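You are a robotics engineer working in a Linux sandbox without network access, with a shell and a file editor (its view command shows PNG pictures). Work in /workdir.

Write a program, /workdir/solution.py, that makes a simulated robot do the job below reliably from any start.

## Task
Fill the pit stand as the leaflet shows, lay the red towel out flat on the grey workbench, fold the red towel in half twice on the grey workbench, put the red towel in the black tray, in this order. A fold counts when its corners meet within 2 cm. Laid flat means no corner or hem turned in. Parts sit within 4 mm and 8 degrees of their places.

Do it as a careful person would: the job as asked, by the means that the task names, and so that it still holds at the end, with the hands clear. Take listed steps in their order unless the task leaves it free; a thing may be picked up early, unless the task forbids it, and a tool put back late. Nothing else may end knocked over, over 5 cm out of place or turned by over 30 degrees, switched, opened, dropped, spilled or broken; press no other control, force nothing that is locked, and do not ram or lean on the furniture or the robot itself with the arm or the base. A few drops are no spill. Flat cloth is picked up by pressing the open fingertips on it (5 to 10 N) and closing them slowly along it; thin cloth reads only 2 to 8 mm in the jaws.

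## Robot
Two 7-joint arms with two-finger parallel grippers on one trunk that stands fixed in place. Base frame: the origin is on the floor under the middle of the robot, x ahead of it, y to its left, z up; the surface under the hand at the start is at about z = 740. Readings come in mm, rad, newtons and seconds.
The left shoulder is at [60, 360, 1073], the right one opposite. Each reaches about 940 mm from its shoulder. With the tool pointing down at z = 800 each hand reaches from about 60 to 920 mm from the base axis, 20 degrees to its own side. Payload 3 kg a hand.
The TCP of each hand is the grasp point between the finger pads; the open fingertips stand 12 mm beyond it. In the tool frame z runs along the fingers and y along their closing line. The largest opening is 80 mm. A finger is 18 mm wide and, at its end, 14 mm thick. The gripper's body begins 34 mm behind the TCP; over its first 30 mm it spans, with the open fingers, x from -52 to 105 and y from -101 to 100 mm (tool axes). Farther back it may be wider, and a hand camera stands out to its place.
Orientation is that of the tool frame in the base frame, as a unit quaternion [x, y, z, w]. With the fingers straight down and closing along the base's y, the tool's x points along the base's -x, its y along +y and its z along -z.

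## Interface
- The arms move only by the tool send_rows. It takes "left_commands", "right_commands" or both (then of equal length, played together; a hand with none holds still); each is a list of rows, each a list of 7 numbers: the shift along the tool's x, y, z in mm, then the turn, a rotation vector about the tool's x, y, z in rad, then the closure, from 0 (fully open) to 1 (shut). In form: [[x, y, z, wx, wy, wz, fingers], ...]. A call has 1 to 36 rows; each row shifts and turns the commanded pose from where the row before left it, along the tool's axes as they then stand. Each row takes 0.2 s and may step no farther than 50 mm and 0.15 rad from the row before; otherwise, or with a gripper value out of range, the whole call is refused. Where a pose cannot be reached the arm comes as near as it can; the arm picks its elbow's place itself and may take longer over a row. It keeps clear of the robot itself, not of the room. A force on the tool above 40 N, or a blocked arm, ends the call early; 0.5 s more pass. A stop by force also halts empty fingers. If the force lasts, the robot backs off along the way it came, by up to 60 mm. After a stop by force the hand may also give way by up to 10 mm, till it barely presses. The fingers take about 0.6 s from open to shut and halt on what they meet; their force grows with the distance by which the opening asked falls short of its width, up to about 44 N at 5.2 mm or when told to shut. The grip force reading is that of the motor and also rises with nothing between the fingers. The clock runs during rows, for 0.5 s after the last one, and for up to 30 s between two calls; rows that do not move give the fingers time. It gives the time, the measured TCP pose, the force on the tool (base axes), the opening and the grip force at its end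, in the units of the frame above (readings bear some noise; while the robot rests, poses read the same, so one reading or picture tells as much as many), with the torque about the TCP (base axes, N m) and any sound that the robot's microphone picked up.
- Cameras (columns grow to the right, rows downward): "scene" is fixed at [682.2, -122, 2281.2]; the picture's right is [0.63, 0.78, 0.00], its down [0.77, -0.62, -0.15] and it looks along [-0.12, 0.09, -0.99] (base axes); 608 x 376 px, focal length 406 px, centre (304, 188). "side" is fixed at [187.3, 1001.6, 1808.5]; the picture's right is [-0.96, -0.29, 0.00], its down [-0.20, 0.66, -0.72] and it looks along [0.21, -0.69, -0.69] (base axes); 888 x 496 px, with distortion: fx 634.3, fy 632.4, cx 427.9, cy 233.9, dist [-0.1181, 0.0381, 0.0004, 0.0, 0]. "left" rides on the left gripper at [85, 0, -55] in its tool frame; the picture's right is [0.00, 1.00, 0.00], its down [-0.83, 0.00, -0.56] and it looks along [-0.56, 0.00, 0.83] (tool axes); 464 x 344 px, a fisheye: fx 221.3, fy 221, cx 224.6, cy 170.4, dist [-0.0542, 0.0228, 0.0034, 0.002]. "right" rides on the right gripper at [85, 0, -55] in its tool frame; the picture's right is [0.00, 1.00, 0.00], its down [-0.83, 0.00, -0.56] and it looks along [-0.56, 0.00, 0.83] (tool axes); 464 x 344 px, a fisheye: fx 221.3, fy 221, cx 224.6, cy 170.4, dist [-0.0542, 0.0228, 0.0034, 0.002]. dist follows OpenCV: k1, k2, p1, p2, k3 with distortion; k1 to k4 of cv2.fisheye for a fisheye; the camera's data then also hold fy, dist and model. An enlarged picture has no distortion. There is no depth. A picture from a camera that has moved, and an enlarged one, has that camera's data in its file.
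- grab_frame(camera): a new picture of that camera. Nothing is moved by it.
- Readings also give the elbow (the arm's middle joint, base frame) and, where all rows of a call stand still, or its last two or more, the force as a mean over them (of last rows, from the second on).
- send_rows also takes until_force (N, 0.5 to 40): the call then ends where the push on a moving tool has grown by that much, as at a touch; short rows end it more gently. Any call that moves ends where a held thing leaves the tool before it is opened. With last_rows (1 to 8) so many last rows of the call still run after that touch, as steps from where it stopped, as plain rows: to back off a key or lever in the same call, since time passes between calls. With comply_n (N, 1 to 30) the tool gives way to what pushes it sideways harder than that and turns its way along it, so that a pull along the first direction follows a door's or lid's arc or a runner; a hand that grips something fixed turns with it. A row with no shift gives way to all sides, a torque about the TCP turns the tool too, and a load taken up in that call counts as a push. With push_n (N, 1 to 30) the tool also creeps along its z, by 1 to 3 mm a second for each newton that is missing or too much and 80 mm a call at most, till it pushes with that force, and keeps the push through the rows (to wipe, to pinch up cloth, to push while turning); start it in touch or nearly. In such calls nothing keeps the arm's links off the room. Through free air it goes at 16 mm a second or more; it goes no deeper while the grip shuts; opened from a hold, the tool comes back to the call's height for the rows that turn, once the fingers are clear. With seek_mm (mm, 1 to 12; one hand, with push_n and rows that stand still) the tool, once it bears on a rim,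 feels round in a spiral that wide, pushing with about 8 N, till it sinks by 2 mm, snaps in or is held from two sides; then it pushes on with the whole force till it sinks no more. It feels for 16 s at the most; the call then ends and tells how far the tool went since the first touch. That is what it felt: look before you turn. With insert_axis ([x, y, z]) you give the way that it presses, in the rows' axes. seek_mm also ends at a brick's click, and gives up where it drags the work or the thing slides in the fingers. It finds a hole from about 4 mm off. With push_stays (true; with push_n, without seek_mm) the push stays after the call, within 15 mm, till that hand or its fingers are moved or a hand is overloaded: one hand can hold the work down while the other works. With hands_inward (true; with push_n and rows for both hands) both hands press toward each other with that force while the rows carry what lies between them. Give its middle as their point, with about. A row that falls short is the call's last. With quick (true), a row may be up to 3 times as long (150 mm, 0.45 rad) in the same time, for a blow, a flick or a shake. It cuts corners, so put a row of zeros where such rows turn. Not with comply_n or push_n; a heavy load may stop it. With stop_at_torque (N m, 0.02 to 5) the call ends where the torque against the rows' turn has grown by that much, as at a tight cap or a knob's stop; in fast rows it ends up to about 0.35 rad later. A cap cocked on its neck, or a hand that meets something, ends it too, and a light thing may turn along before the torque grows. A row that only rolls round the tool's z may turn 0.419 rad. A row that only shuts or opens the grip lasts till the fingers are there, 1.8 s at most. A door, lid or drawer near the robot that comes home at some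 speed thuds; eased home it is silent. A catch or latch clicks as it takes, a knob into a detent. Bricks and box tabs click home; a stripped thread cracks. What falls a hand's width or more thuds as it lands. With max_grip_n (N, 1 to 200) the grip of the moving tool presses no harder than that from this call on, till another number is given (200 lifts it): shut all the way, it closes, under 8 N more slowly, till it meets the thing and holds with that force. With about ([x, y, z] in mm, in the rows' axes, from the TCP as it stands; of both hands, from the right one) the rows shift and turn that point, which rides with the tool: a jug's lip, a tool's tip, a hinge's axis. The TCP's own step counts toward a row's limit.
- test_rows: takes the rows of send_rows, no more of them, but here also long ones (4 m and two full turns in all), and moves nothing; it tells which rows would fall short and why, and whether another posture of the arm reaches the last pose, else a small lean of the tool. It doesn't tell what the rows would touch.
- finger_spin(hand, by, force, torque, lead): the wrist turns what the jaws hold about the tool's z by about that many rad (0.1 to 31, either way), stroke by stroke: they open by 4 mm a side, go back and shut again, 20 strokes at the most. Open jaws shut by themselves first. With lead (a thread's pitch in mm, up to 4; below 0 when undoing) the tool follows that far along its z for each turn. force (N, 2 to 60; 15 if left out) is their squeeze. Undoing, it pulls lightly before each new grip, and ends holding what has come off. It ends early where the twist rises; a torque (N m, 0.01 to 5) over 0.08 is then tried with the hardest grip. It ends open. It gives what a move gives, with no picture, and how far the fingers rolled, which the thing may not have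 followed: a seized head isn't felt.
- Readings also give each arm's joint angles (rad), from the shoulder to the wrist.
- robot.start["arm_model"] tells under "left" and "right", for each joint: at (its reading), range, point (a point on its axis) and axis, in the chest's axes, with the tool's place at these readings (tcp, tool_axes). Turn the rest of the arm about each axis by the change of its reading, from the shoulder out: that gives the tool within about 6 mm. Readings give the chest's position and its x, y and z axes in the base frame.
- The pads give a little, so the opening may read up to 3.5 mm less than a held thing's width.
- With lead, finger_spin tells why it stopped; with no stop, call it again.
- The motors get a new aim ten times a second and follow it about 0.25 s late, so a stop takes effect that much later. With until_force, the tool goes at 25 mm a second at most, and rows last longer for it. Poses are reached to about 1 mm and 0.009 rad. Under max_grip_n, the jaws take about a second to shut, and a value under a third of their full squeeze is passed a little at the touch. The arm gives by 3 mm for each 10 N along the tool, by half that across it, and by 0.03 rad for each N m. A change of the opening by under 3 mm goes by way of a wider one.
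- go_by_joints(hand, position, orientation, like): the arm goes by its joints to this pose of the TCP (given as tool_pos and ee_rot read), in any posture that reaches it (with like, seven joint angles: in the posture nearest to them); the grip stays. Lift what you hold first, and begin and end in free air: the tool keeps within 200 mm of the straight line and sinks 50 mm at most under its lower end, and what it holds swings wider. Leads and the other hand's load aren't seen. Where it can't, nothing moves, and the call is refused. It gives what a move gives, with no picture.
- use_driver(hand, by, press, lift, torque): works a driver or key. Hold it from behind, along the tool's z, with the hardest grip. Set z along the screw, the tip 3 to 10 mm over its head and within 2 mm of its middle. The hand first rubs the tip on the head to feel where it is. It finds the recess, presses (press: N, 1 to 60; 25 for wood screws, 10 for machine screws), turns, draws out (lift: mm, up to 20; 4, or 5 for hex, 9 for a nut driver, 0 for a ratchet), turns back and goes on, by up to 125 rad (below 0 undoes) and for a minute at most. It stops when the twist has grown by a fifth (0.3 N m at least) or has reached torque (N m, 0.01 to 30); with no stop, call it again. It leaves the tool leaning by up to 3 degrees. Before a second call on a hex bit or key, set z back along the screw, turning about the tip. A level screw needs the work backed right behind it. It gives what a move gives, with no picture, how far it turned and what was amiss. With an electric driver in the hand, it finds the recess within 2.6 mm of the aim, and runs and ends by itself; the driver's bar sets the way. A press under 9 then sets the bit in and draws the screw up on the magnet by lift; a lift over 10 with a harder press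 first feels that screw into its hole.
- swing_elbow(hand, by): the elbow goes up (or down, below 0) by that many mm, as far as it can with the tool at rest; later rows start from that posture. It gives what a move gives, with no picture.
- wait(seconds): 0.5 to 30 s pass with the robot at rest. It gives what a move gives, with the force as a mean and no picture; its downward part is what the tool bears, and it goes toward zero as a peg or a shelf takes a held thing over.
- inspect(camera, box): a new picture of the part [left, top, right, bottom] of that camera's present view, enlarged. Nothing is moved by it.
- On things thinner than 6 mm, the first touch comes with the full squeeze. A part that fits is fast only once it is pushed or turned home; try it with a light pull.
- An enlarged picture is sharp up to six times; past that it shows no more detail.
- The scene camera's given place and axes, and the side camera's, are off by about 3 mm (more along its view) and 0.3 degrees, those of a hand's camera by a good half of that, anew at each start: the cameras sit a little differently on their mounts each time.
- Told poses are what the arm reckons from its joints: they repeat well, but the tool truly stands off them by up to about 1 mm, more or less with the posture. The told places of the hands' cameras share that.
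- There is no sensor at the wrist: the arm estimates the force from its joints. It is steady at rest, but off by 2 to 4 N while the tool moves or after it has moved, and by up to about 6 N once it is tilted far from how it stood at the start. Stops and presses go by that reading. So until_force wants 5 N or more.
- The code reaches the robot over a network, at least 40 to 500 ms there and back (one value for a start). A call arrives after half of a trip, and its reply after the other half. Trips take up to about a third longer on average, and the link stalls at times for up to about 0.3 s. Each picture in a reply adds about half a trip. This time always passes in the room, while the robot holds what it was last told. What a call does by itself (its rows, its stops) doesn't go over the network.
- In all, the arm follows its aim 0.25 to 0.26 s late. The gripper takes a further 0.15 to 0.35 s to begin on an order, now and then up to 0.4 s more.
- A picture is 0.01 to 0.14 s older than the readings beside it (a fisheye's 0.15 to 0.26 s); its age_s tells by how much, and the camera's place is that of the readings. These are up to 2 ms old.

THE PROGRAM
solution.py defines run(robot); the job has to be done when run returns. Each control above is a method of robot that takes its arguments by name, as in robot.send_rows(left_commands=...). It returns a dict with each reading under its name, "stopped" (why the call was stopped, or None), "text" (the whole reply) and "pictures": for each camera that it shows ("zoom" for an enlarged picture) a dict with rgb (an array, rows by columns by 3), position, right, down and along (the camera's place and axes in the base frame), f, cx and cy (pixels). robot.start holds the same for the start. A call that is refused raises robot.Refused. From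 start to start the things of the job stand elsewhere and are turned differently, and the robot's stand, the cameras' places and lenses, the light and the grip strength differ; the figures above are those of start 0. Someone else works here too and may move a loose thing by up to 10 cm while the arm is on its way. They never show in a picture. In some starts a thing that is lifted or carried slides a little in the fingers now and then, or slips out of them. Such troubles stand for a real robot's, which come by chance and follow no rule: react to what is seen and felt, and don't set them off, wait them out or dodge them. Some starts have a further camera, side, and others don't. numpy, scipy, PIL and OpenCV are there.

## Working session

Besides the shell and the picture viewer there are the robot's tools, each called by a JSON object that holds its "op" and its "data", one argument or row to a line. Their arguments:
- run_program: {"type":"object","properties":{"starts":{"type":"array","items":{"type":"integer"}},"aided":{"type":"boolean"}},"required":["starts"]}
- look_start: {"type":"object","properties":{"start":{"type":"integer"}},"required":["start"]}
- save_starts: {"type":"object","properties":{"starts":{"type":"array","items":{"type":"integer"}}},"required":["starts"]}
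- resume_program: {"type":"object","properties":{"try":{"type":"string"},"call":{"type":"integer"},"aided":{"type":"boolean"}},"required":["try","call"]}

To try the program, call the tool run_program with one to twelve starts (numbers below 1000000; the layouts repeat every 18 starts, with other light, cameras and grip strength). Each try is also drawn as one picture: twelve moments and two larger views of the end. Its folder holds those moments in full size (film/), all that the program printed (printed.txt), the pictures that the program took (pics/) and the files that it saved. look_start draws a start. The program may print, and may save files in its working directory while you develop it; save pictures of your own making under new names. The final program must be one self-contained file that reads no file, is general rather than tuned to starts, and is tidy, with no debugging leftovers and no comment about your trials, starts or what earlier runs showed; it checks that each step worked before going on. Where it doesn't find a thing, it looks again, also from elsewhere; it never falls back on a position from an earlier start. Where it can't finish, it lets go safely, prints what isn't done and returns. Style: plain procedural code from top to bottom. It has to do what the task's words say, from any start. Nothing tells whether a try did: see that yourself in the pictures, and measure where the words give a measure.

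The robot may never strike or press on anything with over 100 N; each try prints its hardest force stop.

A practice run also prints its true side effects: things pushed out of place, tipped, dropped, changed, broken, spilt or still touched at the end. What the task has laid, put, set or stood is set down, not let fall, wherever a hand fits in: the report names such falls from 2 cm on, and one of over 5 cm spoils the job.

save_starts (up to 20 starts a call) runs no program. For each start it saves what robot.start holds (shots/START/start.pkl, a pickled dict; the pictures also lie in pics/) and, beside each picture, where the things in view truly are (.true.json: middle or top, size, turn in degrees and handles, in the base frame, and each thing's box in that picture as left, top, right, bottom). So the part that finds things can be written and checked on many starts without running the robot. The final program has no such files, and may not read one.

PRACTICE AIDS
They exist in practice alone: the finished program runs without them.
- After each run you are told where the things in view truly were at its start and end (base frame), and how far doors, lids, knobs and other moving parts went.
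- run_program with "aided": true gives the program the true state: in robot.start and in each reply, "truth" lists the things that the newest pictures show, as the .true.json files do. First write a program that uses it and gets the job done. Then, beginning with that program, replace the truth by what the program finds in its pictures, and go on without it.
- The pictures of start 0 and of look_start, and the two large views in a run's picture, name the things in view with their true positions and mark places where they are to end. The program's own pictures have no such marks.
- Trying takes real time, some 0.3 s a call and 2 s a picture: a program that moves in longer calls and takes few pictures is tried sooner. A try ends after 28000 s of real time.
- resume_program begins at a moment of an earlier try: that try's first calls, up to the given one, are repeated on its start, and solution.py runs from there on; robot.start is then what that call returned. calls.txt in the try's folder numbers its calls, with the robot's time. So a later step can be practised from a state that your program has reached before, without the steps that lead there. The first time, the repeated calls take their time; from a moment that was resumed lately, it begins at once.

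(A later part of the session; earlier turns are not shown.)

```bash
cd /workdir; cat src/e_stand.py
```

```text
# ---------------------------------------------------------------- holding parts

# How far from its foot a part is gripped: from its top end, from its side, and a driver that stands on its head.
END_GRIP = {'tube': 47.0, 'battery': 45.0, 'driver': 80.0}
SIDE_GRIP = {'tube': 14.0, 'battery': 13.0, 'driver': 47.0}
SHAFT_GRIP = 12.0
# Where else a lying part may be gripped, if something lies close beside it.
SPARE_GRIPS = {'tube': (4, 34, 48), 'battery': (4, 36, 54), 'driver': (65, 80, 88, 22, 12, 4)}
# The turn about its axis after which a part looks the same.
SAME_AFTER = {'tube': 15, 'battery': 180, 'driver': 60}
# How freely a part shifts along and turns about the axes of the tool that holds it.
IN_THE_FINGERS = {'tube': np.array([6, 6, 6, .01, .2, .002]), 'battery': np.array([6, 6, 6, .01, .2, .05]),
                  'driver': np.array([6, 6, 6, .03, .2, .01])}
LIFT = 125.0
LOW_LIFT = LIFT / 3
PLAY = 13.0
OVER_PARTS = 240.0


def thickness(part, held):
    """How wide the part is between the fingers, given its pose in the tool frame."""
    shape, height = SHAPES[part['kind']], inverse(held)[2, 3]
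    pieces = [corners for _, corners in shape if corners[:, 2].min() < height + 12] or [shape[0][1]]
    return float(np.ptp(carry(held, np.vstack(pieces))[:, 1]))


def fingers_of(hand):
    finger = np.array([(x * wide, y, z) for x in (-1, 1) for z, wide, thick in ((12, 9.5, 14), (-34, 11, 26))
                       for y in (width_of(hand) / 2, width_of(hand) / 2 + thick)])
    return [carry(pose_of(hand), finger * (1, side, 1)) for side in (-1, 1)]


def hold(hand, part, pose):
    """Keeps that the hand holds the part, which is now in this pose."""
    held = inverse(pose_of(hand)) @ pose
    S['held'][hand], part['let go'], part['not at'] = (part, held), False, []
    set_load(hand, carry(held, [(0, 0, 10), 2 * middle_of(SHAPES[part['kind']]) - 10 * UP]))
    forget(part['name'])


def check_hold(hand):
    part, held = S['held'][hand]
    if not thickness(part, held) - 9 < width_of(hand) < thickness(part, held) + 5:
        raise Trouble(f'the {part["name"]} is not in the {hand} hand')


def grip(hand, part, pose):
    """Shuts the fingers on the part, which is in this pose."""
    hold(hand, part, pose)
    if move({hand: [0.0]}, may_stop=True):
        move({hand: [0.0]})
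    check_hold(hand)


def let_go(hand, by=PLAY):
    move({hand: [width_of(hand) + by]}, may_stop=True)
    S['held'].pop(hand, None)
    set_load(hand)


def find_in_hand(hand, view):
    """The pose of the held part, which may have slid or swung in the fingers, as the hand's camera sees it."""
    part, held = S['held'][hand]
    shape, tool = SHAPES[part['kind']], pose_of(hand)
    slips = [tool @ turn([0, 1, 0], swing) @ held @ shift(0, 0, slid) for swing in range(-32, 33, 8) for slid in (-16, -8, 0, 8)]
    starts = [(tool @ held, 0.8), (tool @ held, 2.5)] + [(p, 1.2) for p in best_matches(view, shape, part['colour'], slips, 0.7)]
    fits = [refine(view, shape, start, IN_THE_FINGERS[part['kind']], spread, tool, fingers_of(hand)) for start, spread in starts]
    pose, share = max(fits, key=lambda fit: fit[1] - 0.005 * apart(part['kind'], fit[0], tool @ held))
    S['score'] = [round(f[1], 2) for f in fits]
    if share < 0.45:
        raise Trouble(f'the {part["name"]} is not seen in the {hand} hand')
    hold(hand, part, pose)
    return pose


def look_at_held(hand):
    check_hold(hand)
    part, held = S['held'][hand]
    solid = solid_of(part['kind'], pose_of(hand) @ held)
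    return find_in_hand(hand, look(hand, np.vstack([solid + 15 * axis for axis in np.vstack([np.eye(3), -np.eye(3)])])))


def carry_low(hand, goals):
    """Brings the held part to the first of the postures to which there is a clear, straight or nearly straight way.

    The postures begin with the lowest, so that a part that slips falls no farther than need be.
    """
    arm, pose = S['arms'][hand], pose_of(hand)
    for (steps_up, goal), aside in itertools.product(enumerate(goals), (0, 60, -60)):
        direct = np.linspace(joints_of(hand), goal, 5)
        poses = tool_poses(hand, direct)
        begin = place_of(raised(pose, np.clip(poses[-1, 2, 3] - pose[2, 3], 0, steps_up * LOW_LIFT)))
        across = unit(np.cross(UP, place_of(poses[-1]) - begin))
        poses[:, :3, 3] = np.linspace(begin, place_of(poses[-1]), 5) + np.outer((0, .8, 1, .8, 0), aside * across)
        postures, good = solve_joints(hand, direct, poses, 6)
        if (good.all() and (postures > arm['low'] - 0.04).all() and (postures < arm['high'] + 0.04).all()
                and joint_way_gap(hand, *postures) > 8):
            go_through(hand, postures)
            return
    rise(hand)
    travel(hand, goals[-1])


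def lower_to_touch(hand, pose, force=6.0):
    """Goes slowly to the pose; tells whether the hand met something on the way."""
    return bool(move({hand: [pose]}, pace=4.0, may_stop=True, until_force=force))


# ---------------------------------------------------------------- picking up and putting down

def end_grips(part):
    """The ways to hold a part from its top end, each with the least cost of seating it so."""
    kind = part['kind']
    spins = {'tube': range(0, 360, 15), 'battery': range(0, 360, 90), 'driver': range(0, 360, 60)}[kind]
    grips = [{'grip': pointing_down([0, 0, END_GRIP[kind]], spin, lean), 'spin': spin, 'lean': lean, 'cost': 0}
             for spin in spins for lean in (0, -12, 12, -24, -34)]
    costs = {}
    for hand in HANDS:
        for seating in ways_to_seat(hand, part, grips, 7.0):
            costs.setdefault((hand, seating['spin'] % SAME_AFTER[kind], seating['lean']), seating['cost'])
    return {hand: [dict(g, cost=costs[key] + abs(g['lean']) / 8) for g in grips
                   for key in [(hand, g['spin'] % SAME_AFTER[kind], g['lean'])] if key in costs] for hand in HANDS}


def side_grips(part, pose, from_foot):
    """The ways to take a lying part from above, with the camera on the side of its top or of its foot."""
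    place = carry(pose, [0, 0, from_foot])
    floor = solid_of(part['kind'], pose)[:, 2].min()
    return [{'grip': inverse(pose) @ pointing_down(at_height(place, max(place[2], floor + 14 + min(abs(lean), 25) / 10)),
                                                   heading(pose[:3, 2]) + end, lean), 'spin': end, 'lean': lean, 'cost': abs(lean) / 5}
            for end in (0, 180) for lean in (22, 12, 0, -12, -25, -40)]


def go_together(a, b):
    """Tells whether two hands can hold one part with these grips."""
    return ball_gap(carry(a, HAND_BALLS[:, :3]), HAND_BALLS[:, 3],
                    carry(b, HAND_BALLS[:, :3]), HAND_BALLS[:, 3]) > HAND_TO_HAND_GAP + 4


def ways_with(hand, part, grips, pose, play=PLAY, ignore=()):
    """The ways to come down on the part in this pose with one of the grips, the best first."""
    ways = []
    widths = [round(thickness(part, inverse(g['grip'])) / 2) * 2 for g in grips]
    for width in set(widths):
        options = [dict(g, poses=[raised(pose @ g['grip'], LIFT), pose @ g['grip']])
                   for g, w in zip(grips, widths) if w == width]
        ways += ways_to_do(hand, options, width + play, (part['name'], *ignore), S['parked'][OTHER[hand]])
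    return sorted(ways, key=lambda w: w['cost'])


def hindrance(hand, tool, point, ignore):
    """A cost for how nearly something stands between the point and the hand's camera."""
    sight = np.linspace(point, place_of(tool @ S['mount'][hand]), 20)[1:]
    return np.clip(20 - min(distance_to(name, sight).min() for name in S['obstacles'] if name not in ignore), 0, 30) / 6


def ways_to_pick(hand, part, pose, grips):
    """Prefers grips that keep off the shirt and let the camera see the part."""
    grips = [dict(g, cost=g['cost'] + hindrance(hand, raised(pose @ g['grip'], LIFT), centre_of(part), [part['name']]))
             for g in grips]
    return (ways_with(hand, part, grips, pose)
            or [dict(w, cost=w['cost'] + 8, snug=True) for w in ways_with(hand, part, grips, pose, 6.0, ['shirt', 'towel'])])


def ways_to_seat(hand, part, grips, play):
    """Prefers grips that let the camera see the hole."""
    rim = raised(seat_of(part), HOLE_DEPTH)
    grips = [dict(g, cost=g['cost'] + hindrance(hand, rim @ g['grip'], place_of(rim), ['stand', part['name']]) ** 2 / 5)
             for g in grips]
    return ways_with(hand, part, grips, seat_of(part), play)


def alike(kind, pose):
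    """The poses in which a resting part looks as it does in this one."""
    middle = shift(carry(pose, middle_of(SHAPES[kind])))
    step = 180 if kind == 'battery' else 3 if abs(pose[2, 2]) > 0.9 else 360
    return [middle @ turn(UP, spin) @ inverse(middle) @ pose for spin in range(0, 360, step)]


def neighbours(part, within):
    loose = [p for p in S['parts'] if p is not part and p['name'] in S['poses'] and not p['seated']]
    return [p for p in loose if length(centre_of(p) - centre_of(part)) < within]


def look_at_part(hand, part):
    """Finds the part and its neighbours anew from close by; tells how far it is from where it was thought to be."""
    before, centre = S['poses'][part['name']], centre_of(part)
    view = look(hand, box_corners(centre, (150, 150, 70)))
    for other in neighbours(part, 70):
        pose = find_part(view, other, centre_of(other), 12)
        if pose is not None:
            note(other['name'], other['kind'], pose)
    pose = find_part(view, part, centre, lenience=0.1)
    if pose is None:
        pose = find_part(chart(hand, (centre[:2] - 220).astype(int), (centre[:2] + 220).astype(int), 1.6), part)
    if pose is None:
        forget(part['name'])
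        part['not at'].append(before)
        raise Trouble(f'the {part["name"]} is no longer where it was')
    pose = min(alike(part['kind'], pose), key=lambda p: angle_between(p, before))
    note(part['name'], part['kind'], pose)
    return apart(part['kind'], pose, before)


def hover_over(hand, part, way_in):
    """Brings the hand over the part; tells whether that still lies as was planned for."""
    park(OTHER[hand])
    rise(hand)
    travel(hand, way_in['joints'][0])
    return look_at_part(hand, part) < 9


def pick(hand, part, way_in):
    """Takes the part up; False, with nothing touched, if it lies otherwise than was planned for."""
    if not hover_over(hand, part, way_in):
        return False
    pose = S['poses'][part['name']]
    tool, width = pose @ way_in['grip'], thickness(part, inverse(way_in['grip']))
    S['opening'][hand] = width + (7.0 if way_in.get('snug') else PLAY)
    move({hand: [raised(tool, LIFT - 20), raised_to(tool, solid_of(part['kind'], pose)[:, 2].max() + 24)]}, pace=20.0)
    lower_to_touch(hand, tool, 8.0)
    if pose_of(hand)[2, 3] > tool[2, 3] + 8:
        raise Trouble(f'the hand met something on its way down to the {part["name"]}')
    grip(hand, part, pose)
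    move({hand: [raised(tool, LOW_LIFT)]}, pace=12.0)
    look_at_held(hand)
    return True


def shared_place():
    """The place on the bench that is most free and well within the reach of both hands."""
    places = np.array([(x, y, BENCH_Z) for x in range(380, 621, 15) for y in range(-150, 181, 15)])
    far = np.max([length((places - shoulder(hand))[:, :2]) for hand in HANDS], 0)
    return places[np.argmax(np.minimum(free_room(places), 110) - 0.25 * np.abs(far - 580))]


def spare_place(away_from):
    """A free place, within the left hand's reach, where a part is in nobody's way."""
    places = np.array([(x, y, BENCH_Z) for x in range(330, 720, 15) for y in range(-150, 620, 15)])
    distance = np.minimum(length((places - away_from)[:, :2]), length(places - shared_place()))
    reach = length((places - shoulder('left'))[:, :2])
    return places[np.argmax(3 * np.minimum(free_room(places), 70) + np.minimum(distance, 220) - 0.2 * np.abs(reach - 500))]


def put_down(hand, place):
    """Sets the held part down: upright if it is held so, else with its foot toward the right arm."""
    park(OTHER[hand])
    rise(hand)
    part, held = S['held'][hand]
    axis = held[:3, 2]
    endwise = abs(axis[2]) > 0.7
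    square = -45 if endwise and part['kind'] == 'driver' else wrap(np.degrees(np.arctan2(-axis[0], -axis[2])), 90)
    options = []
    for camera, lean in itertools.product(range(0, 360, 20), (square, -40, -20, 0)):
        tool = pointing_down(place, camera, lean)
        solid = solid_of(part['kind'], tool @ held)
        tool = shift(place - at_height((solid.min(0) + solid.max(0)) / 2, solid[:, 2].min())) @ tool
        askew = wrap(heading((tool @ held)[:3, 2]) - heading(place - shoulder('right')))
        options.append({'poses': [raised(tool, LIFT), tool], 'cost': abs(lean - square) + (not endwise) * abs(askew) / 60})
    tool = go_to_one_of(hand, options, width_of(hand) + PLAY)['poses'][-1]
    check_hold(hand)
    move({hand: [raised(tool, 25)]}, pace=25.0)
    lower_to_touch(hand, raised(tool, -4))
    pose = pose_of(hand) @ held
    let_go(hand)
    move({hand: [raised(tool, LIFT)]}, pace=25.0)
    rests = [rest for rest, _ in RESTS[part['kind']] if rest[2, 2] > -0.9]
    rest = max(rests, key=lambda rest: abs(rest[2, :3] @ pose[2, :3]))
    along = 0 if rest[2, 2] > 0.9 else 2
    note(part['name'], part['kind'], shift(at_height(place_of(pose), BENCH_Z))
         @ turn(UP, heading(pose[:3, along]) - heading(rest[:3, along])) @ rest)


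def hand_over(giver, grips):
    """Passes the part, held by its side, to the other hand, which takes it by its top end with one of the grips."""
    taker = OTHER[giver]
    part, held = S['held'][giver]
    place, plans = at_height(shared_place(), BENCH_Z + 165), []
    outward = -np.sign(held[0, 2])
    grips = [g for g in grips if go_together(inverse(held), g['grip'])] or grips
    for bearing, lean in itertools.product((0, -20, 20), (45, 58)):
        tool = pointing_down(place, outward * SIDE[giver] * 90 + bearing, outward * lean)
        takes = [dict(g, poses=[tool @ held @ shift(0, 0, 55) @ g['grip']] + 2 * [tool @ held @ g['grip']])
                 for g in grips]
        gives = [{'poses': [tool, tool, tool @ shift(0, 0, -70)], 'cost': 0}]
        plans.append(best_pair({giver: gives, taker: takes}, 45.0))
    if not any(plans):
        raise Trouble(f'there is no way to pass the {part["name"]} from hand to hand')
    plan = min(filter(None, plans), key=lambda p: p['cost'])
    carry_low(giver, 3 * [plan[giver]['joints'][0]])
    travel(taker, plan[taker]['joints'][0])
    tool, pose = pose_of(giver), look_at_held(giver)
    view = look(taker, carry(pose, box_corners(middle_of(SHAPES[part['kind']]), (70, 70, 120))))
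    starts = [pose @ shift(0, 0, slid) for slid in (0, -4, 4, -8, 8)]
    fits = [refine(view, SHAPES[part['kind']], start, IN_THE_FINGERS[part['kind']], 1.2, tool, fingers_of(giver))
            for start in [pose] + best_matches(view, SHAPES[part['kind']], part['colour'], starts, 0.7)]
    log('taker', [round(f[1], 2) for f in fits], err(part, pose, tool), [err(part, f[0], tool) for f in fits])
< truncated lines 299-320 >
...GRIP[kind]) if pose[2, 2] > 0 else raised(ON_HEAD, SHAFT_GRIP)
    return [{'grip': upper_end @ pointing_down([0, 0, 0], spin, lean), 'cost': abs(lean) / 8}
            for spin in range(0, 360, 30 if kind == 'tube' else 90) for lean in (0, -15, 15, -30, -42)]


def ways_to_move(part, pose):
    """Each hand's best way to take the part out of this pose, with its cost."""
    return [(w['cost'], hand, w) for hand in HANDS for w in ways_to_pick(hand, part, pose, grips_to_move(part, pose))[:1]]


def pushes(part):
    """The ways to push a lying part along or across its axis; best where a hand then gets at it, worst where it rolls."""
    pose, middle, options = S['poses'][part['name']], centre_of(part), []
    solid, ignore = solid_of(part['kind'], pose) - middle, [part['name']] + ['board'] * int(floor_at(middle) > BENCH_Z)
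    for bearing, far in itertools.product(range(0, 360, 90), (60, 35)):
        course = shift(middle) @ turn(UP, heading(pose[:3, 2]) + bearing)
        onward, (half, wide, _) = course[:3, 0], (solid @ course[:3, :3]).max(0)
        ahead = [(half + x, side * max(wide - 12, 0), 0) for x in np.linspace(15, far + 5, 6) for side in (-1, 0, 1)]
        room = free_room(carry(course, ahead), ignore).min()
        if room < 3:
            continue
        cost = (gap_cost(room) / 2 - 20 * bool(ways_to_move(part, shift(far * onward) @ pose))
                - far / 12 * (1 + onward @ unit(shared_place() - middle)) + 40 * (part['kind'] == 'tube' and bearing % 180 > 0))
        begin = middle - (half + 20) * onward
        begin[2] = max(floor_at(begin), floor_at(middle)) + 16
        for side, lean in itertools.product((-90, 90), (0, -20, 20, -40)):
            tool = pointing_down(begin, heading(pose[:3, 2]) + side, lean)
            options.append({'poses': [raised(tool, LIFT), tool], 'by': (far + 8) * onward, 'cost': cost + abs(lean) / 10})
    return options


def push_clear(part):
    """Pushes a lying part with the shut fingers toward where there is more room; False if no hand can."""
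    middle, options = centre_of(part), pushes(part) if abs(S['poses'][part['name']][2, 2]) < 0.9 else []
    plans = [(w['cost'], hand, w) for hand in HANDS if options
             for w in ways_to_do(hand, options, 0.0, [part['name'], 'shirt', 'towel'], S['parked'][OTHER[hand]])[:1]]
    if not plans:
        return False
    _, hand, way_in = min(plans, key=lambda plan: plan[0])
    log('push', hand, way_in['by'])
    if hover_over(hand, part, way_in):
        begin = shift(centre_of(part) - middle) @ way_in['poses'][1]
        move({hand: [0.0, raised(begin, 40)]}, pace=20.0)
        if not lower_to_touch(hand, begin, 8.0):
            lower_to_touch(hand, shift(way_in['by']) @ begin, 8.0)
            note(part['name'], part['kind'], shift(0.9 * place_of(pose_of(hand) - begin)) @ S['poses'][part['name']])
        move({hand: [shift(LIFT * UP - 10 * unit(way_in['by'])) @ pose_of(hand), 40.0]}, pace=20.0)
    return True


def make_room_for(part):
    """Moves the part to where both hands get at it, or else moves the loose part that stands nearest to it."""
    others = neighbours(part, 130)
    others.sort(key=lambda p: length(centre_of(p) - centre_of(part)) - 5 * centre_of(p)[2])
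    for moved in [part] + others[:2]:
        plans = ways_to_move(moved, S['poses'][moved['name']])
        if plans:
            _, hand, way_in = min(plans, key=lambda plan: plan[0])
            S['plan'] = [(round(c, 1), a, None, moved['name'], w.get('lean'), w.get('snug')) for c, a, w in plans]
            if pick(hand, moved, way_in):
                put_down(hand, shared_place() if moved is part else spare_place(centre_of(part)))
            return
    if not push_clear(part):
        hand = bring_camera_over(centre_of(part), OVER_PARTS)
        if hand:
            look_at_part(hand, part)
        raise Trouble(f'no hand can get at the {part["name"]}')


def take_by_its_top(part):
    """Gets the part into a hand so that it can be seated; tells which hand, or None after a step toward that."""
    pose, grips = S['poses'][part['name']], end_grips(part)
    plans = []
    for hand, dislike in (('left', 0), ('right', 3)):
        if pose[2, 2] > 0.9:
            plans += [(w['cost'] + dislike, hand, w, hand, pose) for w in ways_to_pick(hand, part, pose, grips[hand])[:1]]
            continue
        for lying in alike(part['kind'], pose):
            gives = [(give, [g['cost'] for g in grips[hand] if go_together(give['grip'], g['grip'])])
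                     for give in side_grips(part, lying, SIDE_GRIP[part['kind']])]
            gives = [dict(give, cost=give['cost'] + min(takes) + dislike) for give, takes in gives if takes]
            plans += [(w['cost'], OTHER[hand], w, hand, lying) for w in ways_to_pick(OTHER[hand], part, lying, gives)[:1]]
    if not plans or pose[2, 2] < -0.9:
        make_room_for(part)
        return None
    _, picker, way_in, seater, pose = min(plans, key=lambda plan: plan[0])
    S['plan'] = [(round(c, 1), a, b, w.get('spin'), w.get('lean'), w.get('snug')) for c, a, w, b, _ in plans]
    note(part['name'], part['kind'], pose)
    if not pick(picker, part, way_in):
        return None
    if seater != picker:
        hand_over(picker, grips[seater])
    return seater


# ---------------------------------------------------------------- seating parts

def held_screens(hand):
    if hand not in S['held']:
        return fingers_of(hand)
    part, held = S['held'][hand]
    return fingers_of(hand) + [carry(pose_of(hand) @ held, corners) for _, corners in SHAPES[part['kind']]]


def fit_stand(hand, view, pose, reach=0):
    """The pose of the stand near this one, and the share of its edges that the view shows there."""
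    def fit(shape, start, slack, spread):
        seated = [solid_of(p['kind'], seat_of(p, start)) for p in S['parts'] if p['seated']]
        return refine(view, shape, start, slack, spread, screens=held_screens(hand) + seated)

    def best(fits):
        return max(fits, key=lambda entry: entry[1] - 0.005 * apart('stand', entry[0], pose))

    rough = pose
    if reach:
        maps = features(view, 'blue', place_of(pose), 1.4)
        _, slid = max((slide_to_match(maps, stand_shape(), pose @ turn(UP, spin), reach) for spin in (-3, -1.5, 0, 1.5, 3)),
                      key=lambda entry: entry[0])
        rough, _ = best(fit(stand_shape(), start, ON_THE_LEVEL, 2.5) for start in (pose, slid))
    mostly_holes = stand_shape() + 2 * stand_shape()[1:]
    return best(fit(mostly_holes, rough @ shift(x, y, 0), np.array([3, 3, .5, 0, 0, .02]), 1.0)
                for x, y in itertools.product((0, -2.2, 2.2), repeat=2))


def look_at_stand(hand):
    """Finds the stand anew from the hand; tells how far it is from where it was thought to be."""
    before = S['poses']['stand']
    view = look(hand, box_corners(place_of(before), (240, 240, 20)))
    pose, share = fit_stand(hand, view, before, 20)
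    if share < 0.72:
        found = find_large(chart(hand, (before[:2, 3] - 250).astype(int), (before[:2, 3] + 250).astype(int), 1.2), 'stand')
        if found is not None:
            found = min(found, found @ turn(UP, 180), key=lambda p: angle_between(p, before))
            view = look(hand, box_corners(place_of(found), (240, 240, 20)))
            pose, share = max((pose, share), fit_stand(hand, view, found, 20), key=lambda fit: fit[1])
    if share < 0.5:
        raise Trouble('the stand is not seen')
    note('stand', 'stand', raised_to(pose, BENCH_Z))
    return apart('stand', pose, before)


def line_up(hand, gap):
    """Brings the foot of the held part over its hole, by pictures that show both; gives the tool's seated pose."""
    part, stand = S['held'][hand][0], S['poses']['stand']
    for attempt in range(6):
        check_hold(hand)
        tool, rim = pose_of(hand), raised(seat_of(part), HOLE_DEPTH)
        view = look(hand, np.vstack([solid_of(part['kind'], tool @ S['held'][hand][1]), carry(rim, ring(52, 0))]))
        pose = find_in_hand(hand, view)
        stand, share = fit_stand(hand, view, stand)
        if share < 0.35:
            raise Trouble('the stand is not seen under the part')
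        seat = seat_of(part, stand)
        spin = heading(pose[:3, 0]) - heading(seat[:3, 0])
        seat = seat @ turn(UP, spin - (0 if part['kind'] == 'tube' else wrap(spin, SAME_AFTER[part['kind']])))
        over = raised(seat, HOLE_DEPTH + gap)
        off = place_of(over - pose)
        log('line_up', off.round(2).tolist(), 'ang %.1f' % angle_between(over, pose), 'share %.2f' % share, S['score'], 'stand', place_of(stand), 'held', place_of(S['held'][hand][1]), S['held'][hand][1][:3,2]*57.3, err(part, pose, tool))
        if length(off[:2]) < 0.8 + 0.2 * attempt and abs(off[2]) < 6 and angle_between(over, pose) < 1 + 0.3 * attempt:
            return shift(off * (1, 1, 0)) @ raised(tool, seat[2, 3] - pose[2, 3])
        tool = over @ inverse(pose) @ tool
        move({hand: [raised(tool, 8), tool]}, pace=10.0)
    raise Trouble(f'the {part["name"]} does not stay over its hole')


def note_seated(part):
    part['seated'] = part['let go'] = True
    note(part['name'], part['kind'], seat_of(part))


def seen_seated(hand, part):
    """Tells whether the hand's camera sees the part upright and home in its hole."""
    seat = seat_of(part)
    view = look(hand, np.vstack([solid_of(part['kind'], raised(seat, 10)), carry(seat, ring(60, HOLE_DEPTH))]))
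    shown = [(paint, np.maximum(corners, (-99, -99, HOLE_DEPTH))) for paint, corners in SHAPES[part['kind']]]
    score, _ = slide_to_match(features(view, part['colour'], place_of(seat), 1.1), shown, seat, 7)
    log('sits %.2f' % score, part['name'])
    return score > (0.25 if part['colour'] == 'silver' else 0.4)


def check_seated(hand, part):
    """Looks whether the part sits, if need be also from right above; if that is not seen, it has to be sought anew."""
    if seen_seated(hand, part):
        return
    seat = seat_of(part)
    for farther_out in (10, 50):
        place = place_of(seat) + farther_out * unit(place_of(seat - S['poses']['stand']))
        if bring_camera_over(place, OVER_PARTS, [hand]) and seen_seated(hand, part):
            return
    part['seated'], part['not at'] = False, [seat]
    forget(part['name'])


def insert(hand):
    """Sets the held part down in its hole and lets go of it."""
    park(OTHER[hand])
    part = S['held'][hand][0]
    for _ in range(4):
        held = S['held'][hand][1]
        grips = [{'grip': turn(UP, spin) @ inverse(held), 'cost': 0} for spin in range(0, 360, SAME_AFTER[part['kind']])]
        ways = ways_to_seat(hand, part, grips, 3.0)
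        if not ways:
            raise Trouble(f'the {part["name"]} cannot be seated as it is held')
        carry_low(hand, ways[0]['joints'][2::-1])
        look_at_held(hand)
        if look_at_stand(hand) < 12 and angle_between(held, S['held'][hand][1]) < 6:
            break
    else:
        raise Trouble('the stand does not keep still')
    seated = seat_of(part) @ ways[0]['grip'] @ held @ inverse(S['held'][hand][1])
    move({hand: [raised_to(seated, pose_of(hand)[2, 3]), raised(seated, HOLE_DEPTH + 8)]}, pace=20.0)
    for attempt in range(4):
        seated = line_up(hand, 4.0)
        move({hand: [raised(seated, HOLE_DEPTH + 2), raised(seated, -4)]}, pace=3.0, may_stop=True, until_force=6.0)
        log('inserted', pose_of(hand)[2, 3] - seated[2, 3], force_on(hand), width_of(hand))
        if pose_of(hand)[2, 3] > seated[2, 3] + 4:
            move({hand: 4 * [0.0]}, may_stop=True, push_n=8.0, seek_mm=3.0 + attempt / 2,
                 insert_axis=(-pose_of(hand)[2, :3]).tolist())
        if pose_of(hand)[2, 3] < seated[2, 3] + 4:
            break
        move({hand: [raised_to(pose_of(hand), seated[2, 3] + HOLE_DEPTH + 6)]}, pace=8.0)
    else:
        raise Trouble(f'the {part["name"]} does not go into its hole')
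    let_go(hand, 8.0)
    note_seated(part)
    move({hand: [raised(pose_of(hand), 30), raised(pose_of(hand), LIFT)]}, pace=20.0, may_stop=True)
    check_seated(hand, part)


def free_hands():
    """Draws both hands back and sets down what they still hold."""
    for hand in HANDS:
        if hand in S['held'] and width_of(hand) < 6:
            let_go(hand, 30.0)
    if length(place_of(pose_of('left') - pose_of('right'))) < 120:
        empty = 'left' if 'right' in S['held'] else 'right'
        let_go(empty)
        move({empty: [pose_of(empty) @ shift(0, 0, -70)]}, may_stop=True)
    for hand in HANDS:
        rise(hand)
    for hand in list(S['held']):
        put_down(hand, shared_place())


def persist(step, recover, *arguments, steps=30):
    """Repeats a step till it tells that it is done; after a trouble it first recovers."""
    S['troubles'], last = 0, None
    for _ in range(steps):
        try:
            if last:
                recover()
            last = None
            if step(*arguments):
                return
        except Trouble as trouble:
            log('TROUBLE', trouble)
            S['troubles'], last = S['troubles'] + 1, trouble
            if S['troubles'] > 7:
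                break
    raise last or Trouble('it did not work in many tries')


def seat_part(part):
    """One step toward getting the part into its hole; tells whether it is there."""
    log('PART', part['name'])
    if part['name'] not in S['poses']:
        survey()
        if part['name'] not in S['poses'] and part['let go']:
            note_seated(part)
            return True
    if part['name'] not in S['poses']:
        part['not at'] = []
        raise Trouble(f'the {part["name"]} is not seen')
    hand = take_by_its_top(part)
    if hand:
        insert(hand)
    return part['seated']


def look_down_on_stand():
    """Finds the stand from close by, and by that how far off the camera is that first saw it."""
    require('bench', 'leaflet', 'stand')
    park('right')
    over = at_height(place_of(S['poses']['stand']), HOVER_Z - 20)
    go_to_one_of('left', [{'poses': [pointing_down(over, camera, lean)], 'cost': abs(lean + 15) / 10}
                          for camera in range(0, 360, 45) for lean in (0, -15, -30)])
    before = place_of(S['poses']['stand'])
    calibrate('left')
    look_at_stand('left')
    correct_drift(S['seen by'].pop('stand', 'left'), place_of(S['poses']['stand']) - before)
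    return True


def fill_stand():
    """Seats the parts in the leaflet's order, looks them over, and then sees to those that do not sit."""
    persist(look_down_on_stand, free_hands)
    for part in S['parts']:
        with contextlib.suppress(Trouble):
            free_hands()
            persist(seat_part, free_hands, part)
    free_hands()
    persist(look_down_on_stand, free_hands)
    for part in S['parts']:
        if part['seated']:
            check_seated('left', part)
    for part in S['parts']:
        if not part['seated']:
            persist(seat_part, free_hands, part)
```

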